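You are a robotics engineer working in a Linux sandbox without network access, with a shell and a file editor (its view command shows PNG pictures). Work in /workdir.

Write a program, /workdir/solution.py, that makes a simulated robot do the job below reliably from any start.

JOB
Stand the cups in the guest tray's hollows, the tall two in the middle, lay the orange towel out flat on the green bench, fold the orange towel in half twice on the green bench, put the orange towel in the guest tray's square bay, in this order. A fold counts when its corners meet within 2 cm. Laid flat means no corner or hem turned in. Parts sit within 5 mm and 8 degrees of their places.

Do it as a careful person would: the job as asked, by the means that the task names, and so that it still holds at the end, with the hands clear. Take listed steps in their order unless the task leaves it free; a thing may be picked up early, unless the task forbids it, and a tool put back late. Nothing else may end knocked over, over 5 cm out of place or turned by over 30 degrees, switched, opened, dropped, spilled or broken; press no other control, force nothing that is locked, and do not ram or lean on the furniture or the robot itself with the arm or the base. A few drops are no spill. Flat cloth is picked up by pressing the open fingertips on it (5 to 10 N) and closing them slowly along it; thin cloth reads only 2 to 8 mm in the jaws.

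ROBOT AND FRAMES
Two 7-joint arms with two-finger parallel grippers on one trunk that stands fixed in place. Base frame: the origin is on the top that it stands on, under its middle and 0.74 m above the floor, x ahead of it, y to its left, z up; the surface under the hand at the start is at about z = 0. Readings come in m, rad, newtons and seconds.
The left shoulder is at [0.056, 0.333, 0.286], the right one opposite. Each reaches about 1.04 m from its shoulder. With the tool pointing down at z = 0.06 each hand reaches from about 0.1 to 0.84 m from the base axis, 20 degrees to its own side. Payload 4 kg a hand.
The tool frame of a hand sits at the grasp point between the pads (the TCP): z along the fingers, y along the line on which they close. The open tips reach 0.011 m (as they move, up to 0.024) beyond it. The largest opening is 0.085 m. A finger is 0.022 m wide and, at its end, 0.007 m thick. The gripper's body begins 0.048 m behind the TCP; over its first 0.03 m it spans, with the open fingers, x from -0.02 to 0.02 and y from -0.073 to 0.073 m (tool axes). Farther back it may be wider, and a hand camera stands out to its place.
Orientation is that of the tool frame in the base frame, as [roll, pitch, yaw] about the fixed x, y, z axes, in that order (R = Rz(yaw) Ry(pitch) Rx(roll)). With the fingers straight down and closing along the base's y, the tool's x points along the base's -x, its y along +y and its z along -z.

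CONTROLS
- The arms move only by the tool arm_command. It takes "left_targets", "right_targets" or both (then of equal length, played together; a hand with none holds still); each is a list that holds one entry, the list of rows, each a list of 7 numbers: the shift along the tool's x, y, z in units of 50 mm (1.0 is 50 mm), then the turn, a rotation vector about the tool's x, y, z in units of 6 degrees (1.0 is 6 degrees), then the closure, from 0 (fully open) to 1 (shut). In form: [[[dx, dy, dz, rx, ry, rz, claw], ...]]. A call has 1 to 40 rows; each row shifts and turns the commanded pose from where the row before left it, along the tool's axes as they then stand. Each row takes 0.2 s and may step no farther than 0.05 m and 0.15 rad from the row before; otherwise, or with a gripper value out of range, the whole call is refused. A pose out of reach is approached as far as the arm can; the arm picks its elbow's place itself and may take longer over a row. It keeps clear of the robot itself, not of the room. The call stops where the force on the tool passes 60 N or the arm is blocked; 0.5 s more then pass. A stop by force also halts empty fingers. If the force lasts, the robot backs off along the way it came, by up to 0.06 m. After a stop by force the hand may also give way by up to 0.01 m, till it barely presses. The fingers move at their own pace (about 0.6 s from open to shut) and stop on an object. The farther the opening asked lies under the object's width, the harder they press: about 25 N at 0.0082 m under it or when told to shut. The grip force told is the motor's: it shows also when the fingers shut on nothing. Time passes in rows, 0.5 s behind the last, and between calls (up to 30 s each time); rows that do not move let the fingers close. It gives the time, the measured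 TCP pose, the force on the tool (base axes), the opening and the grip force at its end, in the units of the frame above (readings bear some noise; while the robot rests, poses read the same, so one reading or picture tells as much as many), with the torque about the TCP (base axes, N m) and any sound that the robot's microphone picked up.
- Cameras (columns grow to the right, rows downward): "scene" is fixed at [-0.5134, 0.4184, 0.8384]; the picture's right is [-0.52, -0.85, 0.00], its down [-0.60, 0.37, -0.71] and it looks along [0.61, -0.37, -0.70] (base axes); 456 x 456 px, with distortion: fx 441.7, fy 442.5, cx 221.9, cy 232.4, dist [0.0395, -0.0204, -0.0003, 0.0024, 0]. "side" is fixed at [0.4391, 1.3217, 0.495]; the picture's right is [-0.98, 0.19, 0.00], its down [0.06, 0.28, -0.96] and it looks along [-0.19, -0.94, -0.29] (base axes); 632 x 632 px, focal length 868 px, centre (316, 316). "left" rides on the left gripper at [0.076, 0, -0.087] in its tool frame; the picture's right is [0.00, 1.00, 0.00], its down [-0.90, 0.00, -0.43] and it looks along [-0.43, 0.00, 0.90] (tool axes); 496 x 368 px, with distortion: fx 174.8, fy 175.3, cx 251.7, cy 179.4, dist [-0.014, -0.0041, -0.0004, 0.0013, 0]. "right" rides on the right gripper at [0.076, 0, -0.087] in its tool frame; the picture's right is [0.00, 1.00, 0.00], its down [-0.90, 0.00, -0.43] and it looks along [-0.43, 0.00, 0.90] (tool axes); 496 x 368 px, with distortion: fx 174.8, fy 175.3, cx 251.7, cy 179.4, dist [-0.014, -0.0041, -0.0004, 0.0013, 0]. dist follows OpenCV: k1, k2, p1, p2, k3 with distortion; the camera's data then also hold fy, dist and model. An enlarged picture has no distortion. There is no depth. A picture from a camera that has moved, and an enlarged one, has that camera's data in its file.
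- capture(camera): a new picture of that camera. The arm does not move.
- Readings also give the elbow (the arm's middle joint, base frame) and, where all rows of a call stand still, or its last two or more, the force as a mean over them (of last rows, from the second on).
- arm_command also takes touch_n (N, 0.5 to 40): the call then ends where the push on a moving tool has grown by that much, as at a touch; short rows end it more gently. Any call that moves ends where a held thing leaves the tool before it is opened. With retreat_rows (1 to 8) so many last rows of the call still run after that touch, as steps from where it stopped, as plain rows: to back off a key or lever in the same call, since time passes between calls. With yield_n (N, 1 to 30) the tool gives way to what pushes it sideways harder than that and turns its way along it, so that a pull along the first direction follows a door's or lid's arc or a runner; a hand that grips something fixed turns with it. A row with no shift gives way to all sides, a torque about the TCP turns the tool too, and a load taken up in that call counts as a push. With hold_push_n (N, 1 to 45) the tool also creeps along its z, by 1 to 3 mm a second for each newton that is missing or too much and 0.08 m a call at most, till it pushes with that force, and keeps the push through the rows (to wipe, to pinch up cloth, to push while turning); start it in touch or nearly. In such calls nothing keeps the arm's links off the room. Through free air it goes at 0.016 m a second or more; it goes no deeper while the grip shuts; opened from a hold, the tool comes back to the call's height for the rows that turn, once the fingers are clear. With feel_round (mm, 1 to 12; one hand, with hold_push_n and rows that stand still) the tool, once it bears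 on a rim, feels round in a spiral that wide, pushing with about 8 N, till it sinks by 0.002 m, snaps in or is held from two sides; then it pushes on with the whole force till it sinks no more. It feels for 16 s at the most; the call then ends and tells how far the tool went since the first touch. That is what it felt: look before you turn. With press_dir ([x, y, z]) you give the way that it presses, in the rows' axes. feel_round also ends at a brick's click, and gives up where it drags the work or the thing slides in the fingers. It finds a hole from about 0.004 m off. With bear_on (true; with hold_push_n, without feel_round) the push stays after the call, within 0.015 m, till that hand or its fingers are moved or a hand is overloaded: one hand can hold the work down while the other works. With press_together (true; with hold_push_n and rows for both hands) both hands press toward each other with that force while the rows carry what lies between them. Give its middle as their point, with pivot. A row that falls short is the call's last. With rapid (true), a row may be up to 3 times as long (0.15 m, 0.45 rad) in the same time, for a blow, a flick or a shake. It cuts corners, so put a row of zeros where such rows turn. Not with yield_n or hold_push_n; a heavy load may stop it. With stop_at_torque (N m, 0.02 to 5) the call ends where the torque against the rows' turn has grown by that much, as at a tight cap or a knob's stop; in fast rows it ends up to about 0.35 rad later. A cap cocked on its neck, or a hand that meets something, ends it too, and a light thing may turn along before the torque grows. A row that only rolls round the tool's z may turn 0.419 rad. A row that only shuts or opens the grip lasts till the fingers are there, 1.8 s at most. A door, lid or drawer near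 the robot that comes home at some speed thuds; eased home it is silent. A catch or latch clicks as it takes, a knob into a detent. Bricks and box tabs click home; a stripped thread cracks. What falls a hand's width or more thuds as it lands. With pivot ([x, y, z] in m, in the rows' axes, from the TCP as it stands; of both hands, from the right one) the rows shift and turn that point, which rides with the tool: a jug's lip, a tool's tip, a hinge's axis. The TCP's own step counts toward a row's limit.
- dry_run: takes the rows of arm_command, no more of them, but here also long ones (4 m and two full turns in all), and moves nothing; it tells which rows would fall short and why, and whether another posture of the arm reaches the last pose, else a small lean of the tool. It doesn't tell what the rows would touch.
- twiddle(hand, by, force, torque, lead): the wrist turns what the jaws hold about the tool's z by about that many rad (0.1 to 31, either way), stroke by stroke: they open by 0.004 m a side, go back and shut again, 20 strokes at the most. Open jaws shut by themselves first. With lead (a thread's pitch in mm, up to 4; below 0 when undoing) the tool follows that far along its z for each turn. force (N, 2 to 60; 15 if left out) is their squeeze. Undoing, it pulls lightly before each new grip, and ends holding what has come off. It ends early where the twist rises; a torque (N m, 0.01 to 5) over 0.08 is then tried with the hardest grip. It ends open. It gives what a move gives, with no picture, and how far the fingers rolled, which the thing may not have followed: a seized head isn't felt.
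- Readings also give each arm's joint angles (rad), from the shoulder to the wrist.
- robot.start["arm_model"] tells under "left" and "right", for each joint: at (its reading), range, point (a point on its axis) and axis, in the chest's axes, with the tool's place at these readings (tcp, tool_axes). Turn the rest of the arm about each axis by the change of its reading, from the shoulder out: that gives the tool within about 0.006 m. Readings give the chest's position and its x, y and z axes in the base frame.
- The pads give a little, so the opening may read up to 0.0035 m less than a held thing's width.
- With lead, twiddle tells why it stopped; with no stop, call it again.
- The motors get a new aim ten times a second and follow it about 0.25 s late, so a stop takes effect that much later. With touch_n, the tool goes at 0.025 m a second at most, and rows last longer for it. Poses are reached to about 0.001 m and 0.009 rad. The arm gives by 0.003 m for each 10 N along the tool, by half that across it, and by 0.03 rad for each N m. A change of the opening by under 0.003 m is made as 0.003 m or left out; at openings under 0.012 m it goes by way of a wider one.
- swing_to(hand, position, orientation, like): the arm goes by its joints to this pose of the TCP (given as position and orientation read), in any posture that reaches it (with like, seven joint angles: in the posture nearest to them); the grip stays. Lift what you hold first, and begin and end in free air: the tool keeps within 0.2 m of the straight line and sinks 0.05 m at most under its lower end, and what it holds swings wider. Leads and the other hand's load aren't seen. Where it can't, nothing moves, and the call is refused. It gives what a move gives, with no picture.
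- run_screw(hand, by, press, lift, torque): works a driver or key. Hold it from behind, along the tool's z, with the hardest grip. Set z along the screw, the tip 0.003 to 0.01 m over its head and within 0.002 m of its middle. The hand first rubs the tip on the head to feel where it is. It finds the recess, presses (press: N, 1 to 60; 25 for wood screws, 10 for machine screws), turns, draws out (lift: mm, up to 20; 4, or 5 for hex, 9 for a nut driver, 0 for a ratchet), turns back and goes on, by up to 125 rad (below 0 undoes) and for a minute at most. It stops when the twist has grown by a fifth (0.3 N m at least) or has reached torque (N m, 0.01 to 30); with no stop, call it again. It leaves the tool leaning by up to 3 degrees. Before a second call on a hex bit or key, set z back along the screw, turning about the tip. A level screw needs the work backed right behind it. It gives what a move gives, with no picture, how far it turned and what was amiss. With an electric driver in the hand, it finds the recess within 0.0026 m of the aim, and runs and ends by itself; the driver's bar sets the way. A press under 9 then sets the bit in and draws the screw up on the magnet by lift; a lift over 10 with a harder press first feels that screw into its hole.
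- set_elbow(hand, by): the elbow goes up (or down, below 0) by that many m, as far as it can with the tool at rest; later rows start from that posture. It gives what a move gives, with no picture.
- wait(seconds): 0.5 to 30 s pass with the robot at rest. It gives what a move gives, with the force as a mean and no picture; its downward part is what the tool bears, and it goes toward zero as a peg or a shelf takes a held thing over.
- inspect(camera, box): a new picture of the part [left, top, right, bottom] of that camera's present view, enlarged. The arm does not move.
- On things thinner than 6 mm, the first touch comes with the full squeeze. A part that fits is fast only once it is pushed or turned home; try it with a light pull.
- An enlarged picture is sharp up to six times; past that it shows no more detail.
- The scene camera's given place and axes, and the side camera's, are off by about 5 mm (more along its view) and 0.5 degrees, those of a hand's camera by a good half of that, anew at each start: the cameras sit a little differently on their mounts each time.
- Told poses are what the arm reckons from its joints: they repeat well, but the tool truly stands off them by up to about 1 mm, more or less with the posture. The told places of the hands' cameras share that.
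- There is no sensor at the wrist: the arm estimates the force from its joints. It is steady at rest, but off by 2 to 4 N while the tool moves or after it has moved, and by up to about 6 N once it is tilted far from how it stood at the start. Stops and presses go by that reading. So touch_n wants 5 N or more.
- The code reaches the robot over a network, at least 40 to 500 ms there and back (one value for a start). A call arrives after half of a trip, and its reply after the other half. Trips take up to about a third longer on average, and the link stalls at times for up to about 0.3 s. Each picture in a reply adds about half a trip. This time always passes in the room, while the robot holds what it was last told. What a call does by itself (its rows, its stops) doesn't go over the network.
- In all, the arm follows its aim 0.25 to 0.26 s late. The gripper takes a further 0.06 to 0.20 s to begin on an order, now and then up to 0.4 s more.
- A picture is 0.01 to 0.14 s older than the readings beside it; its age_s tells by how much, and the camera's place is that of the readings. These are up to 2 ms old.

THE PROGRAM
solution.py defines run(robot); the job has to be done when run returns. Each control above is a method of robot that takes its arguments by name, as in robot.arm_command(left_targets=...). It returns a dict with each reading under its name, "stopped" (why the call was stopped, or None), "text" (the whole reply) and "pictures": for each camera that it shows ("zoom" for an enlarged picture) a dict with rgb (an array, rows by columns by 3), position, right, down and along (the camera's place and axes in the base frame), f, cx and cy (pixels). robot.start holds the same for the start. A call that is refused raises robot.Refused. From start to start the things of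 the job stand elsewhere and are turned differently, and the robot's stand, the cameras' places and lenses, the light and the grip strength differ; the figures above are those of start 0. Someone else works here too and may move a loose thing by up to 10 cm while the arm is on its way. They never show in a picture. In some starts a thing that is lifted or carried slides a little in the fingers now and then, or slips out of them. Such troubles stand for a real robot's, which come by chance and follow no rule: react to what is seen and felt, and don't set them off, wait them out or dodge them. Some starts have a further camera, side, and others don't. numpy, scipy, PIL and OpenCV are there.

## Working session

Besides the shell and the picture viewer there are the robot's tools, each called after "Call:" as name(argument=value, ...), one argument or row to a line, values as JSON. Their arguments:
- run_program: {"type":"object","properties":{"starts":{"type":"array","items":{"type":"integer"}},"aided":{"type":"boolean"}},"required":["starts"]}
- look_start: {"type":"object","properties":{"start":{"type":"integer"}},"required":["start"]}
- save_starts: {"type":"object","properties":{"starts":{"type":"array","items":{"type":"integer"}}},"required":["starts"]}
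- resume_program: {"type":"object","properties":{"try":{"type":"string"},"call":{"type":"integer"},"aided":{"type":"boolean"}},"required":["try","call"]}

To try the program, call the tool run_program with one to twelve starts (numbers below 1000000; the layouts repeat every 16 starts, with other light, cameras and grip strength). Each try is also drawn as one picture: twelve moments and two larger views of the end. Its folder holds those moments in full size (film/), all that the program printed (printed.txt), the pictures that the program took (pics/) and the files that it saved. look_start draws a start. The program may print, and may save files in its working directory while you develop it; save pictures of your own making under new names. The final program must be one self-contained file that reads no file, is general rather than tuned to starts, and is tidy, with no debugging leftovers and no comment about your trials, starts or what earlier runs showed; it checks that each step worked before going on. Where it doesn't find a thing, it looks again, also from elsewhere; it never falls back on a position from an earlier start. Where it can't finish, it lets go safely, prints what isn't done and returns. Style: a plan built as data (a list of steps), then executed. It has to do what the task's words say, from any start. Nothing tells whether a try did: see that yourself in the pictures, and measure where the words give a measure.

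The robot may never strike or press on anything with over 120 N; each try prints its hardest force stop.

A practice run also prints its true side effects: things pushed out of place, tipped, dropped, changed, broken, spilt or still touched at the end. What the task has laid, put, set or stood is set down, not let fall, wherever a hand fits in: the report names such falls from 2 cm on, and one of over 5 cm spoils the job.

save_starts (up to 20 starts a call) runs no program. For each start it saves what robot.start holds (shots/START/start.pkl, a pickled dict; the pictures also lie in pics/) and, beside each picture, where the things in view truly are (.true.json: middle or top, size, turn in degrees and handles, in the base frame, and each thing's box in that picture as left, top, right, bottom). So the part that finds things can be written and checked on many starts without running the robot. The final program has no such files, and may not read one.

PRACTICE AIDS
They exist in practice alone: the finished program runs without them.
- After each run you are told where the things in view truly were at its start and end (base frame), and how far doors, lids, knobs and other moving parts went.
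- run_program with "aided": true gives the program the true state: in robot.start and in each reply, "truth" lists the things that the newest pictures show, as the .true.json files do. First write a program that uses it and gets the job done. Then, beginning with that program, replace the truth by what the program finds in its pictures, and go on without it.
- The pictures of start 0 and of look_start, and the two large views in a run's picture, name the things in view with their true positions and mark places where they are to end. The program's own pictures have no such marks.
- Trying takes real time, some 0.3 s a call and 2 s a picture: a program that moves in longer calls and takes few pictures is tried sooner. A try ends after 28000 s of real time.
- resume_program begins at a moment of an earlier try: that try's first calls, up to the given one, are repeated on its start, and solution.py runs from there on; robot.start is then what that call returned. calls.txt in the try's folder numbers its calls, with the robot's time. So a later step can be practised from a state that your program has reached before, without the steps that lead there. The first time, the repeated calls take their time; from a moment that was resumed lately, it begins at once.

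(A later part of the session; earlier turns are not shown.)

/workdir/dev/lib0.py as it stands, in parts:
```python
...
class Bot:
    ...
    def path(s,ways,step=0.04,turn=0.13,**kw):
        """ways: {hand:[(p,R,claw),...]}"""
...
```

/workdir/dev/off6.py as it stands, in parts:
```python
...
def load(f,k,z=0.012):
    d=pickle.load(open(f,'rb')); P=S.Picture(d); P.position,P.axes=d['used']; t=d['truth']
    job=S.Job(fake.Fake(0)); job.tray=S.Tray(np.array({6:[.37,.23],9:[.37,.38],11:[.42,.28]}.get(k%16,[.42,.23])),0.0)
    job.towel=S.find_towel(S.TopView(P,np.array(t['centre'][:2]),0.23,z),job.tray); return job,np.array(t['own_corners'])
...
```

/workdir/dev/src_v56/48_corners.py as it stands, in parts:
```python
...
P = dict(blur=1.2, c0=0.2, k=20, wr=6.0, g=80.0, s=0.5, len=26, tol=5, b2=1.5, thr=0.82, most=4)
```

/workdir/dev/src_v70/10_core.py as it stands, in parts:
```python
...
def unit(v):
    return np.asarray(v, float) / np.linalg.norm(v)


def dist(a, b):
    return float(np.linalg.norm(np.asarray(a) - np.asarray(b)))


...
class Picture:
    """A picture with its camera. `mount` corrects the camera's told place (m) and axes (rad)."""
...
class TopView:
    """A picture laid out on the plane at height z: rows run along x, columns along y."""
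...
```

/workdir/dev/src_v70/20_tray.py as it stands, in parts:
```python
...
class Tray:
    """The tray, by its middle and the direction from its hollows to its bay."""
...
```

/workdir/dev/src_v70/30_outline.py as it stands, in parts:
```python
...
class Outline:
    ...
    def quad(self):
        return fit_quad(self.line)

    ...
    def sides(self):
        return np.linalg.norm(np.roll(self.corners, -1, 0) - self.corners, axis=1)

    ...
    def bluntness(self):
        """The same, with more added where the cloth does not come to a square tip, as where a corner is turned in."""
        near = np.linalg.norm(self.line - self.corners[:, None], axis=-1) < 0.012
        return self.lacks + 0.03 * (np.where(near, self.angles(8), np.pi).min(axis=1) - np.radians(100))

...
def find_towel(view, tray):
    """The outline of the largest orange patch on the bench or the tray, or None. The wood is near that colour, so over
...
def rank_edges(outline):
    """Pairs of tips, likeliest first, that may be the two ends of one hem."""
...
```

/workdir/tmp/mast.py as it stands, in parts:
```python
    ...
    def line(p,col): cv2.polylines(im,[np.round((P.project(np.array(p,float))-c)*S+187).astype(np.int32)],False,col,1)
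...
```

```bash
cd /workdir; for k in 241 242 249; do echo == $k; grep -E "^(AREA|HELD|HANGOUT|SPAN|EDGE|TROUBLE|RESTART)" runs/071_start$k/log.txt | sed 's/EDGE \([A-Za-z]*\).*/EDGE \1/' | tr '\n' ' ' | sed 's/AREA/\nAREA/g; s/, /,/g' | cut -c1-200; echo; done; cat dev/vm.py
```

```text
== 241
TROUBLE stand the cups in the tray the cup is not in the fingers 
AREA 0.0169 [0.0433,0.1401,0.1699,0.1782] [0.0177,0.0355,-0.0071,0.0188] 0.23 EDGE False HELD [0.0019,0.0026] SPAN 0.188 
AREA 0.0604 [0.2698,0.2108,0.2612,0.2262] [-0.0006,0.0064,-0.0074,0.0021] 0.78 EDGE True HELD [0.0038,0.0032] 
AREA 0.0582 [0.2035,0.241,0.2312,0.27] [0.0104,-0.0028,-0.0022,0.0079] 0.76 EDGE True HELD [0.0026,0.0026] 
AREA 0.0749 [0.2676,0.2652,0.2608,0.2641] [0.0089,0.0042,0.0167,0.0271] 0.98 EDGE True HELD [0.0026,0.0029] 
AREA 0.0747 [0.2629,0.2606,0.2652,0.2712] [0.0003,0.0169,0.0273,0.002] 0.99 EDGE False HELD [0.0026,0.0077] 
AREA 0.0272 [0.2497,0.1083,0.2661,0.1262] [0.0535,0.0555,0.0135,0.014] 0.38 EDGE False HELD [0.0019,0.0019] SPAN 0.2662 
AREA 0.0468 [0.2454,0.2899,0.1035,0.2461] [0.0295,0.0152,0.0122,-0.0056] 0.62 EDGE False HELD [0.0061,0.0051] 
AREA 0.0671 [0.2569,0.2589,0.2111,0.2567] [0.0016,0.0148,0.0389,0.0225] 0.87 HANGOUT HELD [0.0016] 
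AREA 0.0261 [0.0932,0.1769,0.1123,0.2873] [0.0215,0.0022,0.0786,0.0183] 0.36 EDGE True HELD [0.0019,0.0032] 
AREA 0.0415 [0.3169,0.1994,0.0965,0.1969] [0.0213,0.0194,0.0404,0.0277] 0.55 EDGE False HELD [0.0026,0.0016] SPAN 0.29 
AREA 0.0409 [0.3697,0.214,0.0766,0.1998] [0.0001,0.0677,0.0286,0.025] 0.54 EDGE False HELD [0.0026,0.0019] SPAN 0.29 
AREA 0.04 [0.3434,0.1288,0.1368,0.2275] [0.0147,-0.0081,0.0892,0.0294] 0.52 EDGE False HELD [0.0026,0.0029] 
AREA 0.0432 [0.0498,0.2279,0.2535,0.3187] [0.0254,0.0681,0.0086,0.0169] 0.57 HANGOUT HELD [0.0026] 
AREA 0.0307 [0.187,0.1313,0.2868,0.1028] [0.1374,0.0418,0.0129,0.0026] 0.42 EDGE True HELD [0.0019,0.0] 
AREA 0.032 [0.1581,0.1459,0.3096,0.1164] [0.1256,0.0382,0.0204,0.0295] 0.44 EDGE False HELD [0.0016,0.0] 
AREA 0.0332 [0.2036,0.1208,0.2919,0.1063] [0.1111,0.0321,0.0058,0.0252] 0.47 EDGE False HELD [0.0,0.0] 
AREA 0.0359 [0.2211,0.1244,0.3059,0.1033] [0.1323,0.0211,0.0043,0.022] 0.48 

== 242

AREA 0.0165 [0.014,0.14,0.1659,0.2203] [0.0458,0.058,0.0417,0.0315] 0.23 EDGE False HELD [0.0032,0.0006] 
AREA 0.0276 [0.1629,0.2525,0.0487,0.2021] [0.104,0.0205,0.0427,-0.0074] 0.38 EDGE False HELD [0.0032,0.0029] SPAN 0.2343 
AREA 0.0317 [0.1416,0.1637,0.1711,0.2199] [0.047,0.052,0.0294,0.0331] 0.44 EDGE False HELD [0.0032,0.0061] 
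AREA 0.0539 [0.2323,0.2347,0.222,0.1998] [0.0492,0.0194,0.0085,0.0303] 0.69 EDGE False HELD [0.0,0.0026] 
AREA 0.0551 [0.2193,0.2389,0.2275,0.2217] [0.0494,0.0105,0.0054,0.0376] 0.72 EDGE True HELD [0.0026,0.0026] 
AREA 0.0629 [0.2658,0.2286,0.2395,0.2209] [0.0075,0.0101,0.0336,0.0361] 0.81 EDGE False HELD [0.0,0.0026] 
AREA 0.0639 [0.2648,0.229,0.2347,0.2353] [0.0078,0.0147,0.0431,0.0332] 0.83 EDGE False HELD [0.0016,0.0026] SPAN 0.219 
AREA 0.0678 [0.2653,0.2522,0.2387,0.2416] [0.0043,0.0101,0.0217,0.0358] 0.89 EDGE True HELD [0.0026,0.0016] 
AREA 0.0593 [0.2602,0.2685,0.1787,0.2314] [0.036,0.014,0.0106,0.0291] 0.78 EDGE False HELD [0.0026,0.0064] 
AREA 0.0688 [0.258,0.2312,0.2504,0.2627] [0.0114,0.0083,0.0307,0.0269] 0.89 EDGE True HELD [0.0016,0.0026] 
AREA 0.0698 [0.2637,0.2519,0.2473,0.2522] [0.0175,0.0106,0.0225,-0.0] 0.9 HANGOUT HELD [0.0013] 
AREA 0.0293 [0.1,0.3243,0.0732,0.2167] [0.0314,0.1022,0.0287,0.033] 0.4 EDGE False HELD [0.0016,0.0026] SPAN 0.2408 
AREA 0.0422 [0.2276,0.0677,0.3294,0.2187] [0.0032,0.077,0.0268,0.0098] 0.55 EDGE False HELD [0.0026,0.0019] SPAN 0.2055 
AREA 0.0681 [0.264,0.2214,0.2528,0.2711] [0.0041,0.0097,0.0432,0.0097] 0.88 EDGE True HELD [0.0026,0.0026] 
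AREA 0.0703 [0.2723,0.2666,0.2273,0.2655] [0.0068,0.0015,0.0115,0.0371] 0.9 EDGE True HELD [0.0026,0.0026] 
AREA 0.0706 [0.2726,0.2568,0.2257,0.2676] [0.0083,-0.0017,0.0149,0.0323] 0.92 EDGE False HELD [0.0,0.0019] 
AREA 0.0698 [0.2543,0.235,0.2663,0.268] [-0.002,0.0215,0.0044,0.005] 0.9 

== 249

AREA 0.0162 [0.0571,0.106,0.1633,0.181] [0.0375,0.0217,0.0386,0.051] 0.23 EDGE False HELD [0.003,0.0023] SPAN 0.1896 
AREA 0.057 [0.2666,0.2045,0.2437,0.204] [-0.0009,0.0041,0.019,0.065] 0.74 EDGE True HELD [0.0023,0.0023] 
AREA 0.075 [0.2693,0.2681,0.2689,0.2708] [0.0019,0.0054,0.005,0.0031] 0.98 HELD [0.0023,0.0023] HELD [0.0027] HELD [0.0015] HELD [0.0019] RESTART bring its corners together in the bay HANGOUT HELD [0.
AREA 0.0272 [0.0866,0.279,0.1672,0.1202] [0.0682,0.0709,0.04,0.0392] 0.38 EDGE False HELD [0.0027,0.0023] SPAN 0.175 
AREA 0.0312 [0.2957,0.2177,0.1572,0.0604] [0.0291,0.0517,0.0247,0.0079] 0.45 EDGE False HELD [0.0042,0.0023] SPAN 0.1449 
AREA 0.0315 [0.2085,0.1628,0.0644,0.2963] [0.0622,0.0362,0.0266,0.0332] 0.44 EDGE False HELD [0.0023,0.0042] SPAN 0.1501 
AREA 0.0592 [0.2476,0.2335,0.2215,0.2218] [0.0013,0.007,0.0258,0.0464] 0.77 EDGE True HELD [0.0023,0.0023] 
AREA 0.0685 [0.2435,0.2525,0.2451,0.2336] [0.0195,0.0134,0.0069,0.0689] 0.88 EDGE False HELD [0.0,0.0023] 
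AREA 0.0683 [0.2407,0.2539,0.2454,0.2359] [0.0185,0.0059,0.0071,0.0672] 0.89 EDGE False HELD [0.0,0.0023] 
AREA 0.0677 [0.2403,0.2577,0.2432,0.2354] [0.0184,0.0054,0.0016,0.0727] 0.88 EDGE False HELD [0.0065,0.0023] 
AREA 0.0667 [0.2406,0.2408,0.2436,0.235] [0.0228,0.0079,0.0002,0.0756] 0.87 HANGOUT HELD [0.0027] 
AREA 0.0361 [0.2404,0.0784,0.2662,0.1047] [0.0679,0.0313,0.0529,0.0708] 0.47 EDGE False HELD [0.0,0.0023] 
AREA 0.0382 [0.2558,0.075,0.2988,0.1005] [0.0691,0.0271,0.0601,0.0808] 0.5 EDGE False HELD [0.0023,0.0023] SPAN 0.2512 
AREA 0.056 [0.262,0.2449,0.2533,0.1316] [0.0255,0.0912,0.0016,0.0216] 0.72 EDGE False HELD [0.0065,0.0068] 
AREA 0.0703 [0.2428,0.2398,0.2661,0.2561] [0.0005,0.0724,0.012,0.0025] 0.92 EDGE False HELD [0.0019,0.0] 
AREA 0.0701 [0.2351,0.2682,0.2624,0.2402] [0.0669,0.0147,-0.0012,0.0034] 0.92 EDGE False HELD [0.0061,0.0061] 
AREA 0.0728 [0.2667,0.2715,0.2471,0.2403] [0.0123,0.0002,-0.0013,0.0701] 0.96 EDGE True HELD [0.0023,0.0023] 
AREA 0.0718 [0.2504,0.2684,0.255,0.2455] [0.0742,0.0054,0.0025,-0.0045] 0.93 EDGE True HELD [0.0023,0.0023] 
AREA 0.0731 [0.2531,0.2708,0.2579,0.2468] [0.0748,0.0057,0.0045,-0.0047] 0.96 

"""vm.py n w files...: montage of raw pictures from v*.pkl / c*.pkl:k"""
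import sys,pickle,glob,numpy as np,cv2
n,w=int(sys.argv[1]),int(sys.argv[2]); ims=[]
for a in sys.argv[3:]:
    g,_,k=a.partition(':')
    for f in sorted(glob.glob('/workdir/runs/'+g)):
        if f.endswith('png'): L=[cv2.imread(f)]
        else:
            d=pickle.load(open(f,'rb')); L=[np.asarray(v['rgb'])[...,::-1] for v in ([d['views'][int(i)] for i in k if int(i)<len(d['views'])] if 'views' in d else [d])]
        for im in L:
            s=w/max(im.shape[:2]); im=cv2.resize(np.ascontiguousarray(im),None,fx=s,fy=s,interpolation=cv2.INTER_AREA); c=np.zeros((w,w,3),np.uint8); c[:im.shape[0],:im.shape[1]]=im[:w,:w]
            cv2.putText(c,f.split('start')[-1][:-4],(3,14),0,0.5,(255,0,0),1); ims.append(c)
ims+=[ims[0]*0]*(-len(ims)%n); cv2.imwrite('/workdir/tmp/m.png',np.vstack([np.hstack(ims[i:i+n]) for i in range(0,len(ims),n)]))
```

```bash
cd /workdir; python3 dev/vm.py 6 300 '071_start241/v*_plan.png' ; cp tmp/m.png tmp/m1.png; python3 dev/vm.py 6 300 '071_start242/v*_plan.png'; cp tmp/m.png tmp/m2.png; python3 dev/vm.py 6 300 '071_start249/v*_plan.png'; cp tmp/m.png tmp/m3.png
```

```text
(no output)
```

View /workdir/tmp/m1.png

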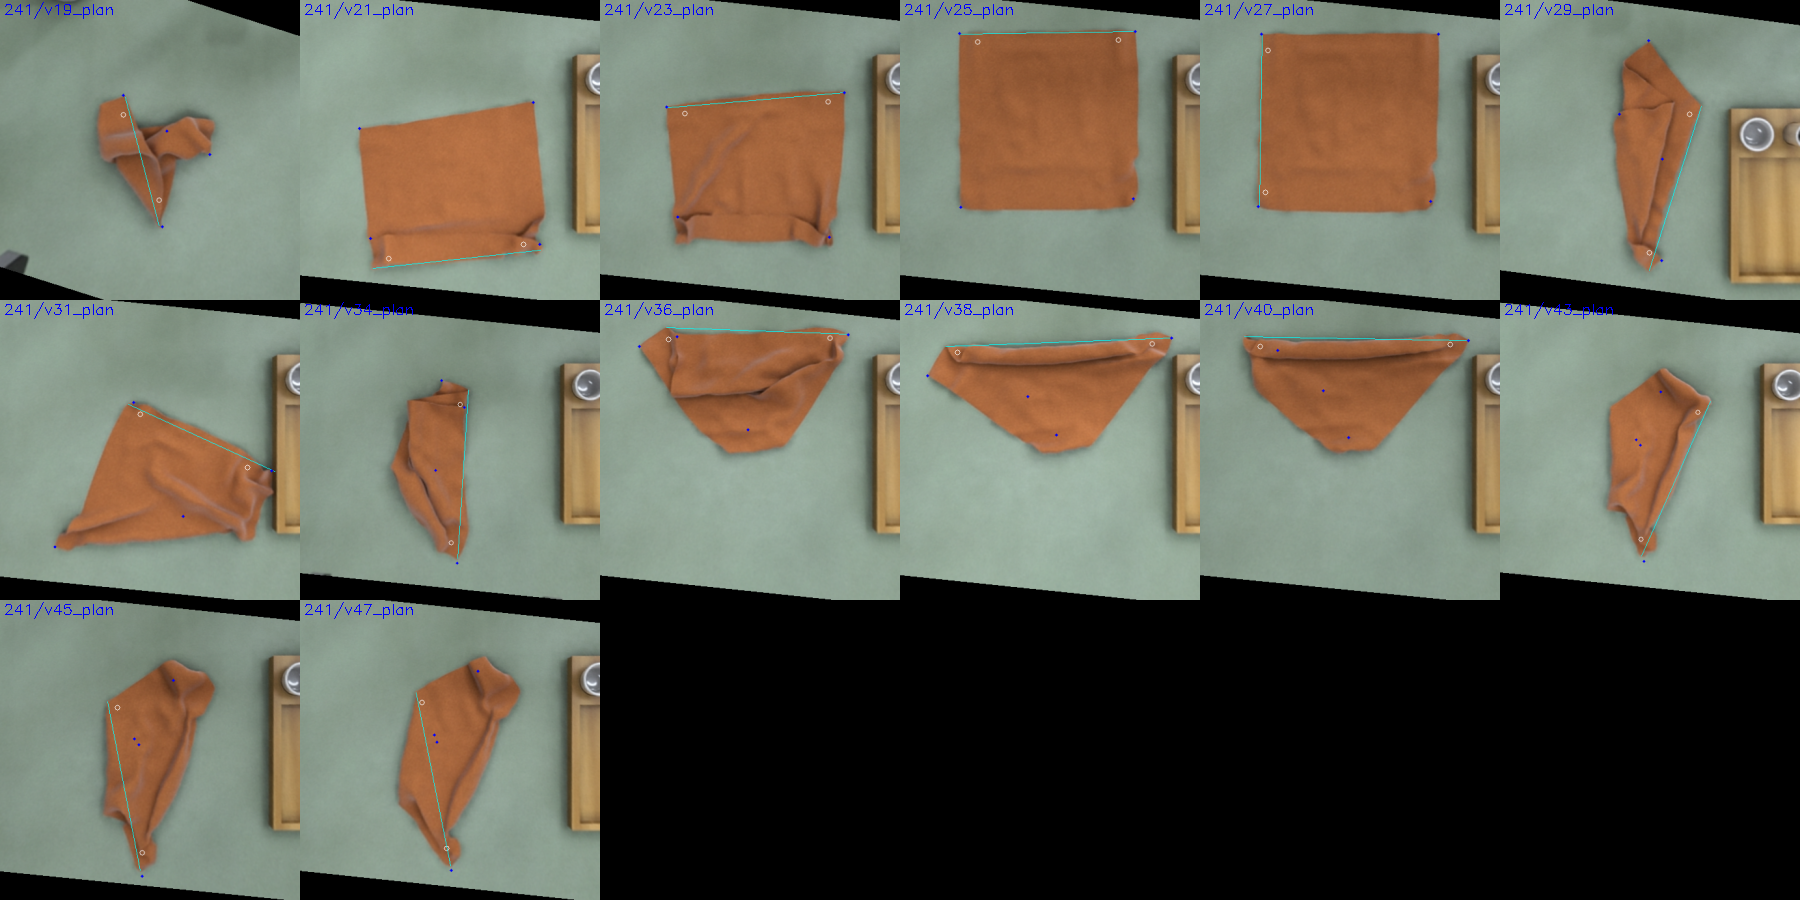

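View /workdir/tmp/m2.png

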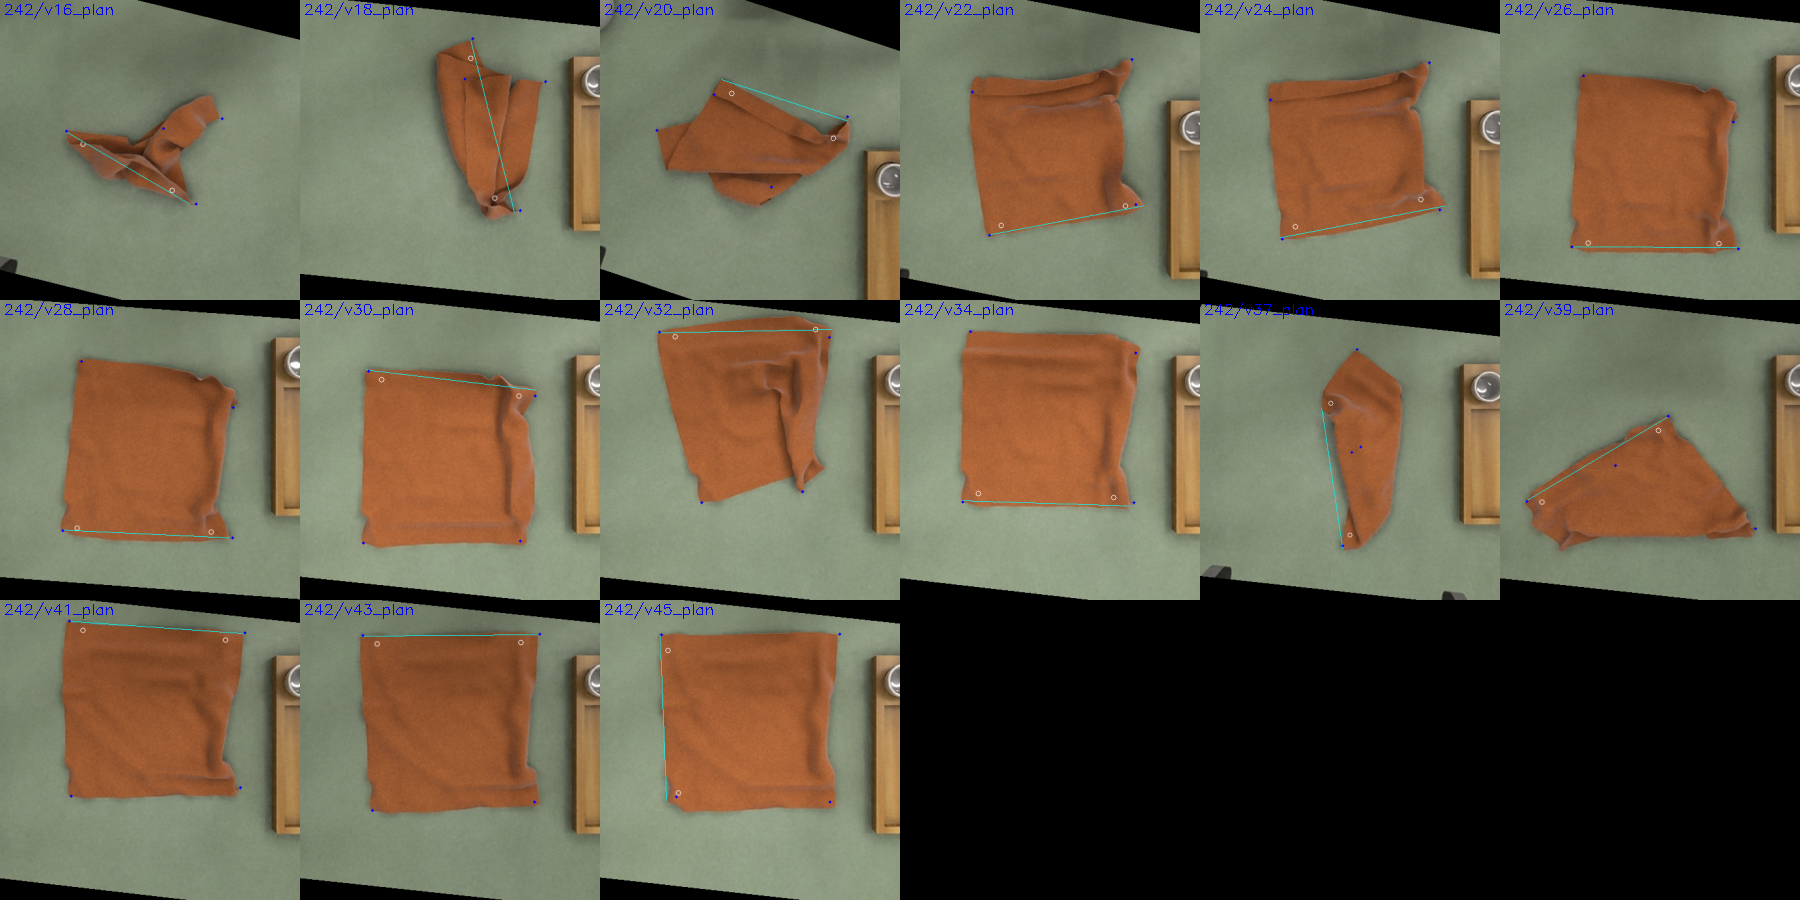

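View /workdir/tmp/m3.png

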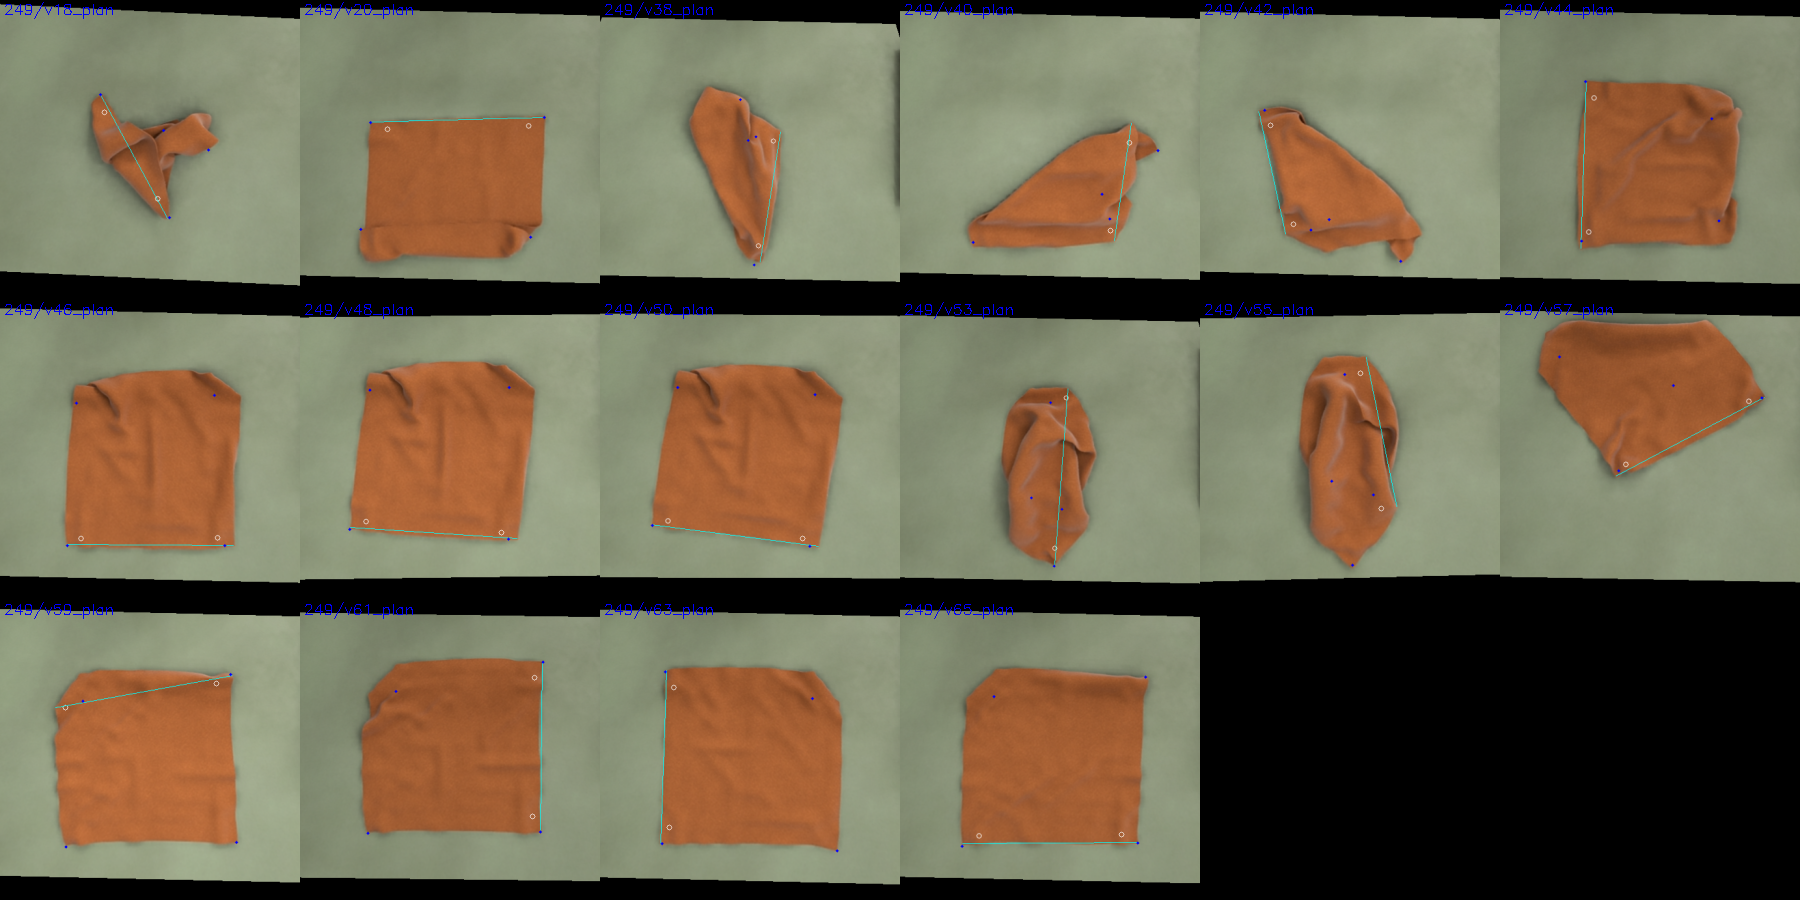

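```bash
cd /workdir; python3 - <<'E'
import glob,re,collections
R=collections.defaultdict(list)
for d in sorted(glob.glob('runs/0[4-7]*_start*')):
    r=d.split('/')[1][:3]; k=int(d.split('start')[1])
    if int(r)<50: continue
    try: L=open(d+'/log.txt').read().split('\n')
    except: continue
    s='';n=0
    for l in L:
        if l.startswith('AREA'):
            n+=1; s+=' %d'%(round(float(l.split()[1])/0.0756*100))
        elif l.startswith('EDGE'): s+='C' if 'EDGE True' in l else 'e'
        elif l.startswith('HANGOUT'): s+='H'
        elif l.startswith('HELD') and n:
            w=[float(x) for x in re.findall(r'[\d.]+',l)]
            if min(w)<0.0005: s+='!'
            elif max(w)>0.005: s+='+'
        elif l.startswith(('DONE lay','TOWEL fold1')): s+=' ok'; break
    if n: R[k%16].append((r,k,s))
for lay in sorted(R):
    print(lay)
    for r,k,s in R[lay]:
        if len(s.split())>4 or 'ok' not in s: print('   ',r,k,s)
    print('    short:',sum(len(s.split())<=4 and 'ok' in s for _,_,s in R[lay]),'of',len(R[lay]))
E
```

```text
0
    068 32  23e! 27e 77C 99 ok
    071 240  23e! 26e 73C 98 ok
    short: 5 of 7
1
    053 49  22e 81C 98C 98e 98 ok
    056 65  22e 74C 92C 99 ok
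    064 81  22e 75C 95C! 96C 96 ok
    071 241  22e 80C 77C 99C 99e+ 36e 62e+ 89H 35C 55e 54e 53e 57H 41C! 42e! 44e! 47
    short: 3 of 7
2
    063 82  22e 63e 81C 82C 100 ok
    069 210  22e 32e 47e 60C 76e! 77
    071 242  22e 37e 42e+ 71e! 73C 83e! 85e 90C 78e+ 91C 92H 39e 56e 90C 93C 93e! 92
    short: 4 of 7
3
    short: 7 of 7
4
    short: 7 of 7
5
    053 53  23e! 26e+ 41e 52e 48e+ 72C 70e+ 48
    056 69  23e! 26e 77C 99 ok
    063 85  23e! 26e+ 66e 98 ok
    064 85  23e! 26e+ 76C 99C 99e+ 94e+ 94e+ 99 ok
    069 213  23e! 26e+ 64e 98 ok
    070 229  23e! 26e 72e 98 ok
    short: 1 of 7
6
    short: 6 of 6
7
    053 55  25e 74C 99C 100C 100C 98C 99 ok
    064 87  24e! 28e 76C 75C 99 ok
    069 215  25e 74H 35e 61H 35e 31
    short: 3 of 6
8
    053 56  25e 80C 100C 101 ok
    short: 4 of 5
9
    short: 6 of 6
10
    short: 4 of 4
11
    short: 5 of 5
12
    068 28  22e 64e 62e 96C 88e! 88C 90H 54e 82H 49e 47e 77C 96C 96C 96e 90C 97
    068 92  22e 75C 95C 98C 93C! 93C 99 ok
    071 252  22e 63e 72e 82C 99 ok
    short: 1 of 4
13
    053 61  21e+ 75C 89e+ 62e 83C 94e+ 32e! 34
    short: 5 of 6
14
    053 62  23e 72C 97C 98 ok
    short: 5 of 6
15
    053 63  23e 77C 99C 99e 38e 74C 97C 97 ok
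    short: 4 of 5
```

```bash
cd /workdir; cat > dev/near.py <<'E'
"""near-flat looks that were turned down: crops of the bluntest corner"""
import glob,re,pickle,sys,numpy as np,cv2,ast
sys.path.insert(0,'/workdir'); import solution as S
ims=[]
for d in sorted(glob.glob('/workdir/runs/0[5-7]*_start*')):
    if int(d.split('/')[-1][:3])<53: continue
    try: L=[l for l in open(d+'/log.txt')]
    except: continue
    fs=sorted(glob.glob(d+'/v*_s.pkl'),key=lambda f:int(re.search(r'/v(\d+)_',f)[1])); A=[i for i,l in enumerate(L) if l.startswith('AREA')]
    if len(fs)!=len(A): continue
    for n,(f,i) in enumerate(zip(fs,A)):
        nxt=next((l for l in L[i+1:] if l.startswith(('EDGE','DONE','HANGOUT','HELD','AREA'))),'')
        area=float(L[i].split()[1])
        if area>0.0715 and nxt.startswith(('EDGE','HANGOUT')):
            D=pickle.load(open(f,'rb')); P=S.Picture(D); P.position,P.axes=D['used']; t=D['truth']
            if not t: continue
            c=np.array(t['centre'][:2]); V=S.TopView(P,c,0.22,0.002); o=S.find_towel(V,S.Tray(np.array([0.42,0.9]),0.0))
            if o is None: continue
            k=np.argmax(o.bluntness); Z=S.TopView(P,o.quad[k]+0.025*S.unit(c-o.quad[k]),0.05,0.002,0.0005)
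            im=np.ascontiguousarray(np.clip(Z.rgb,0,255).astype(np.uint8)[...,::-1]); C=np.array(t['own_corners']); j=np.argmin(np.linalg.norm(C[:,:2]-o.quad[k],axis=1))
            for p,col in ((C[j,:2],(255,0,0)),(o.quad[k],(255,255,255))): cv2.circle(im,tuple(int(v) for v in ((p-Z.origin)/Z.cell)[::-1]),3,col,-1)
            cv2.putText(im,f"{d.split('start')[1]}p{n} b{1000*o.bluntness[k]:.0f} s{1000*o.sides.min():.0f} {t['lies_open']} z{1000*C[j,2]:.0f}",(2,12),0,0.42,(255,255,255),1); ims.append(im)
n=9; ims+=[ims[0]*0]*(-len(ims)%n); cv2.imwrite('/workdir/tmp/m.png',np.vstack([np.hstack(ims[i:i+n]) for i in range(0,len(ims),n)])); print(len(ims))
E
python3 dev/near.py
```

```text
45
```

View /workdir/tmp/m.png

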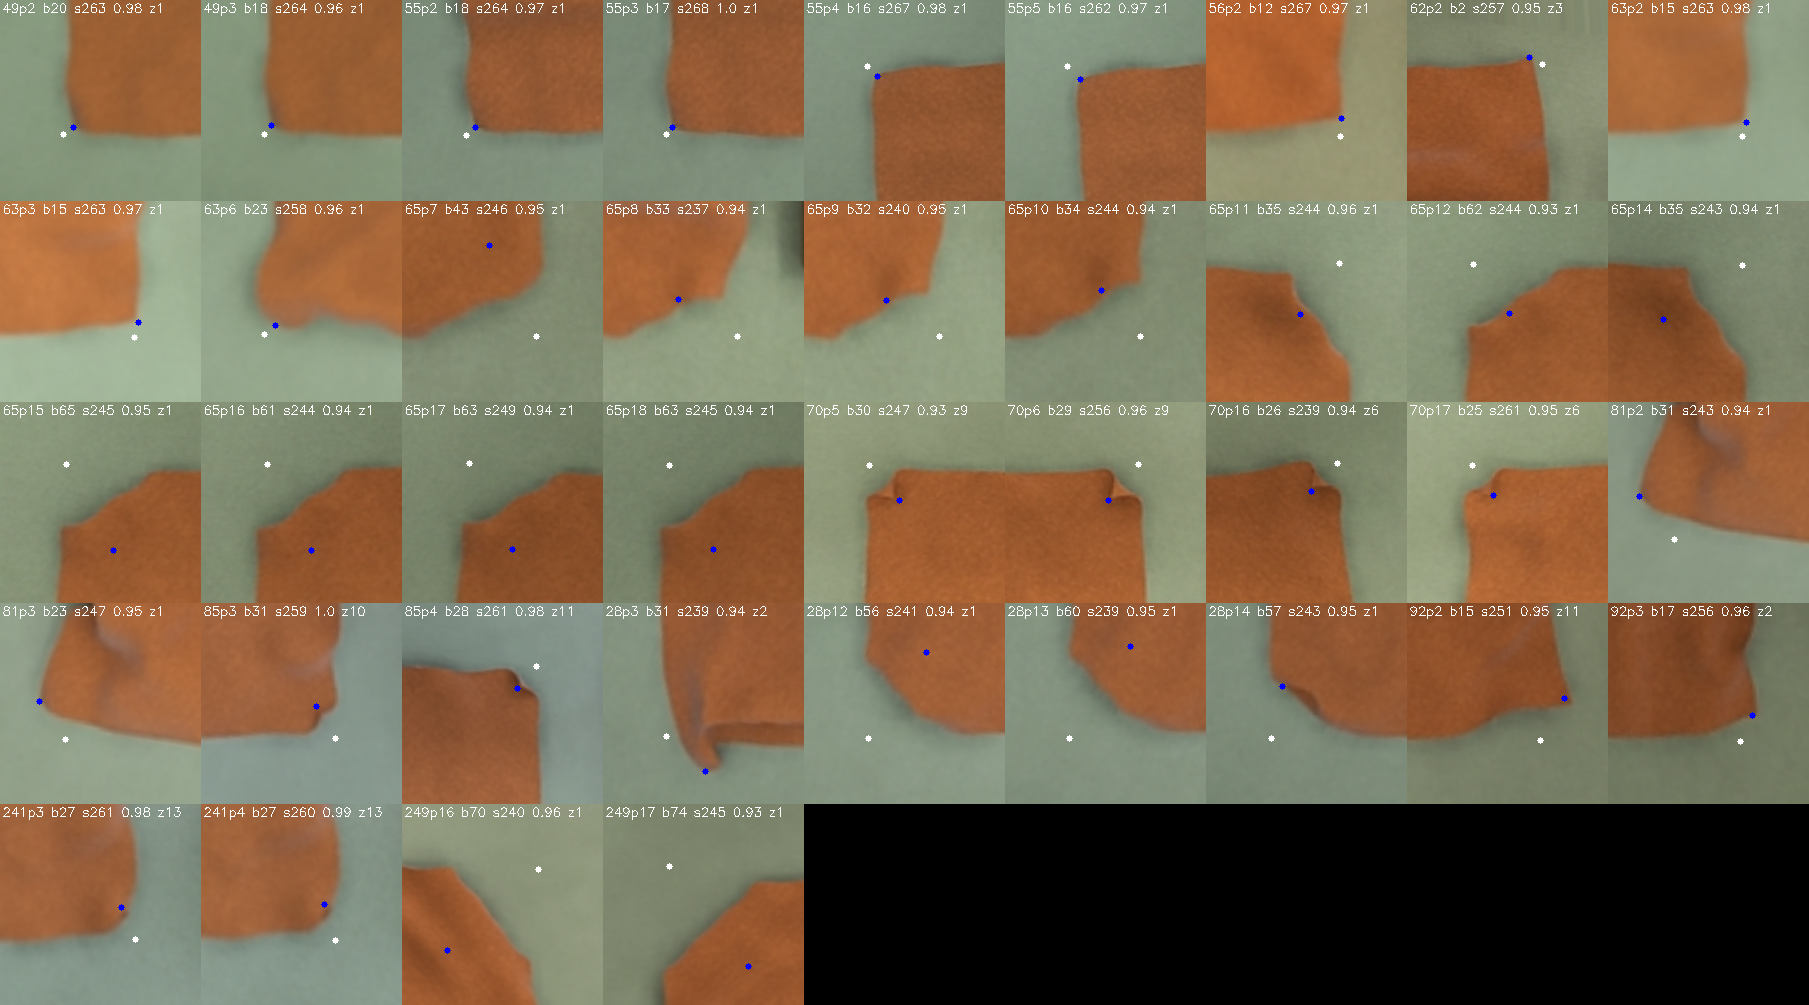

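```bash
cd /workdir; cat dev/fake.py | head -60; cat > dev/edg.py <<'E'
import glob,re,pickle,sys,numpy as np,cv2,ast
sys.path.insert(0,'/workdir'); import solution as S
def load(f,tray):
    D=pickle.load(open(f,'rb')); P=S.Picture(D); P.position,P.axes=D['used']; t=D['truth']
    half=(np.array(D['shape'])-1)/2*0.001; c=D['origin']+half
    V=S.TopView(P,c,half[0],0.002); o=S.find_towel(V,tray)
    if o.area<0.035: o=S.find_towel(S.TopView(P,c,half[0],0.012),tray)
    return o,t
if __name__=='__main__':
  for f in sys.argv[1:]:
    o,t=load('/workdir/runs/'+f,S.Tray(np.array([0.42,0.23]),0.0)); print(f,np.round(t['own_corners'],3).tolist())
    for c,a,b in S.rank_edges(o)[:5]: print('  ',round(c,4),np.round(o.line[a],3),np.round(o.line[b],3),round(S.dist(o.line[a],o.line[b]),3))
E
python3 dev/edg.py 071_start241/v21_plan.pkl; grep -n -A12 "^EDGE" runs/071_start241/log.txt | head -22 | cut -c1-260
```

```text
"""A kinematics-free stand-in for the robot, to catch plain bugs before a run."""
import pickle,numpy as np,sys,os,json
from scipy.spatial.transform import Rotation as R
class Refused(Exception): pass
class Fake:
    Refused=Refused
    def __init__(s,k,views=()):
        s.start=pickle.load(open(f'/workdir/shots/{k}/start.pkl','rb')); s.st={k:v for k,v in s.start.items() if k!='pictures'}; s.views=list(views); s.t=0
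    def reply(s,**k): return {**s.st,'stopped':None,'text':'','t':round(s.t,1),'pictures':{},**k}
    def arm_command(s,left_targets=None,right_targets=None,**o):
        if left_targets and right_targets: assert len(left_targets[0])==len(right_targets[0])
        for h,T in(('left',left_targets),('right',right_targets)):
            if not T: continue
            assert 1<=len(T[0])<=40
            p=np.array(s.st[h+'_position']); A=R.from_euler('xyz',s.st[h+'_orientation'])
            for n,r in enumerate(T[0]):
                if o.get('touch_n') and n>4: break
                assert np.linalg.norm(r[:3])<=1.0 and np.linalg.norm(r[3:6])*np.radians(6)<=0.15,(r,)
                p=p+A.apply(np.array(r[:3])*0.05); y0=A.as_euler('ZYX')[0]; A=A*R.from_rotvec(np.radians(6)*np.array(r[3:6]))
            s.st[h+'_position']=p.tolist(); s.st[h+'_orientation']=A.as_euler('xyz').tolist(); s.st[h+'_width']=max(0.085*(1-r[6]),0.004); q=list(s.st[h+'_joint angles']); q[4]=0
            sd=1 if h=='left' else -1; hd=np.arctan2(*(-A.as_matrix()[1::-1,0])); q[6]=np.pi-(sd*(hd-np.arctan2(p[1]-0.33*sd,p[0]-0.06)))%(2*np.pi); s.st[h+'_joint angles']=q
        s.t+=0.2*len((left_targets or right_targets)[0])+0.5
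        return s.reply(stopped='touch' if o.get('touch_n') else None)
    def set_elbow(s,**k): return s.reply()
    def wait(s,**k): return s.reply()
    def swing_to(s,hand,position,orientation,like): s.st[hand+'_position']=position; s.st[hand+'_orientation']=orientation; s.st[hand+'_joint angles']=like; return s.reply()
    def capture(s,camera): return s.reply(pictures={camera:s.start['pictures'][camera]})
    def inspect(s,camera,box):
        d=pickle.load(open(s.views.pop(0),'rb'))
        if d.get('truth'): s.st['truth']=[d['truth']]
        return s.reply(pictures={'zoom':d})
071_start241/v21_plan.pkl [[0.357, 0.048, 0.006], [0.397, -0.219, 0.001], [0.566, -0.202, 0.004], [0.575, 0.058, 0.015]]
   0.0082 [ 0.612 -0.198] [0.584 0.059] 0.259
   0.0082 [0.357 0.048] [ 0.398 -0.218] 0.269
   0.0227 [0.584 0.059] [0.357 0.048] 0.228
   0.0305 [ 0.398 -0.218] [ 0.612 -0.198] 0.214
   0.1482 [ 0.398 -0.218] [0.584 0.059] 0.334
124:EDGE False 0.0103 {'left': Pose(xy=array([ 0.41476058, -0.18397171]), z=0.0, heading=np.float64(1.566142736924413), opening=0.035, lean=np.float64(0.0), roll=-0.0), 'right': Pose(xy=array([ 0.28317046, -0.23893152]), z=0.0, heading=np.float64(-1.0518511410
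125-  t 216.0 arm | l [0.4148,-0.1831,0.1319] F[-0.4,0.7,0.9] w0.0349 g0.0 ez0.55 q[0.9,0.9,-0.0,1.0,0.0,1.2,0.6] | r [0.3798,-0.4801,0.2306] F[-0.5,1.3,-0.3] w0.0851 g0.1 ez0.70 q[-0.7,0.2,-0.3,1.9,0.1,1.1,2.4]  
126-  t 218.9 arm | l [0.4149,-0.183,0.1322] F[-0.4,0.8,0.8] w0.0349 g0.0 ez0.55 q[0.9,0.9,-0.0,1.0,0.0,1.2,0.6] | r [0.2872,-0.244,0.1316] F[0.2,-0.1,0.1] w0.0349 g0.0 ez0.69 q[-0.4,0.3,-0.5,2.3,-0.2,0.7,2.1]  
127-  t 220.5 arm | l [0.4156,-0.1849,0.0256] F[-0.3,0.4,6.5] w0.0352 g0.3 ez0.50 q[1.0,1.0,-0.0,1.1,0.0,1.0,0.6] | r [0.2885,-0.2436,0.0264] F[0.9,4.4,19.4] w0.0371 g3.9 ez0.62 q[-0.3,0.6,-0.4,2.4,-0.1,0.2,2.1]  
128-  t 229.1 arm | l [0.4148,-0.1836,0.0481] F[-0.2,-1.0,-0.1] w0.0019 g22.9 ez0.52 q[1.0,1.0,-0.0,1.1,0.0,1.0,0.6] | r [0.2872,-0.2444,0.0487] F[0.1,-0.6,-0.7] w0.0026 g22.7 ez0.64 q[-0.3,0.6,-0.5,2.4,-0.1,0.3,2.1]  
129-HELD [0.0019, 0.0026]
130-TOWEL pinched [[0.342, -0.104, 0.002], [0.305, -0.177, 0.001], [0.27, -0.23, 0.012], [0.444, -0.194, 0.029]] 0.24 0.051
131-  t 232.7 arm | l [0.2296,-0.0136,0.3293] F[0.3,-0.9,-0.5] w0.0019 g23.4 ez0.70 q[1.3,0.2,0.2,1.6,-0.0,1.4,-0.8] | r [0.2307,-0.1478,0.3292] F[-0.4,0.3,-2.4] w0.0026 g22.2 ez0.70 q[-0.1,-0.2,-0.7,1.9,-0.1,1.4,2.8]  
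132-TOWEL hang [[0.216, 0.026, 0.065], [0.21, -0.162, 0.085], [0.225, -0.156, 0.287], [0.238, 0.014, 0.296]] 0.17 0.318
133-  t 235.5 arm | l [0.2301,0.0133,0.3293] F[-0.1,-2.3,1.1] w0.0019 g23.0 ez0.70 q[1.3,0.1,0.2,1.7,-0.0,1.4,-0.8] | r [0.2301,-0.1747,0.3288] F[-0.1,3.9,-1.4] w0.0026 g22.5 ez0.70 q[-0.1,-0.2,-0.6,1.9,-0.1,1.4,2.9] stopped in row 11 (right hand): the force o
134-SPAN 0.188
135-  t 240.1 arm | l [0.522,0.0148,0.0553] F[0.5,-2.1,0.8] w0.0019 g22.5 ez0.56 q[0.7,0.9,0.2,1.4,-0.2,0.9,-0.2] | r [0.5147,-0.1724,0.0538] F[-1.5,1.0,-0.2] w0.0026 g22.4 ez0.62 q[0.2,0.6,-0.3,2.0,0.6,0.3,2.5]  
136-  t 242.8 arm | l [0.5609,0.0122,0.0317] F[-2.4,-1.5,6.3] w0.0019 g22.8 ez0.53 q[0.7,0.9,0.2,1.3,-0.2,0.9,-0.1] | r [0.5534,-0.1731,0.0273] F[-3.4,1.6,3.0] w0.0026 g22.4 ez0.59 q[0.1,0.8,-0.3,1.9,0.6,0.3,2.5]  
--
143:EDGE True 0.0583 {'left': Pose(xy=array([0.57516225, 0.03320812]), z=0.0, heading=0.10536177001125036, opening=0.035, lean=np.float64(-0.12), roll=0.0), 'right': Pose(xy=array([ 0.59711511, -0.17437736]), z=0.0, heading=0.10536177001125036, opening=0.035, 
144-  t 257.4 arm | l [0.5719,0.0328,0.1319] F[0.6,-0.1,-0.1] w0.0349 g0.0 ez0.59 q[0.4,0.8,-0.3,1.3,0.3,1.0,2.2] | r [0.3806,-0.4803,0.2298] F[-0.2,1.3,-0.7] w0.0851 g0.0 ez0.70 q[-0.7,0.2,-0.3,1.9,0.1,1.0,2.8]  
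145-  t 260.9 arm | l [0.5719,0.0331,0.1321] F[0.5,-0.2,0.0] w0.0349 g0.1 ez0.59 q[0.4,0.8,-0.3,1.3,0.3,1.0,2.2] | r [0.5918,-0.1753,0.1323] F[-2.8,-0.3,-1.6] w0.0352 g0.0 ez0.62 q[0.0,0.7,-0.4,1.6,0.5,0.7,2.5]  
146-  t 262.1 set | l [0.5719,0.0329,0.1321] F[0.6,-0.1,0.0] w0.0349 g0.0 ez0.59 q[0.4,0.8,-0.3,1.3,0.3,1.0,2.2] | r [0.5918,-0.1751,0.1323] F[-2.8,0.7,0.1] w0.0352 g0.1 ez0.63 q[0.1,0.6,-0.3,1.6,0.4,0.7,2.6]  {'right hand out of reach, approached as far as th
147-  t 263.6 arm | l [0.573,0.0318,0.026] F[-0.3,-0.6,9.7] w0.0355 g0.8 ez0.54 q[0.4,0.9,-0.3,1.4,0.4,0.8,2.2] | r [0.5922,-0.1742,0.0263] F[-3.1,-0.5,8.5] w0.0355 g0.8 ez0.58 q[0.2,0.8,-0.2,1.7,0.4,0.4,2.6]  
148-  t 266.2 arm | l [0.5736,0.0156,0.0487] F[0.1,-1.4,1.1] w0.0038 g18.6 ez0.54 q[0.4,0.9,-0.3,1.3,0.4,0.8,2.2] | r [0.5903,-0.158,0.0491] F[-1.8,-1.2,-2.1] w0.0032 g23.1 ez0.59 q[0.2,0.8,-0.2,1.7,0.4,0.5,2.5]  
149-HELD [0.0038, 0.0032]
150-TOWEL pinched [[0.362, 0.048, 0.005], [0.41, -0.223, 0.001], [0.578, -0.178, 0.024], [0.58, 0.017, 0.023]] 0.7 0.04
```

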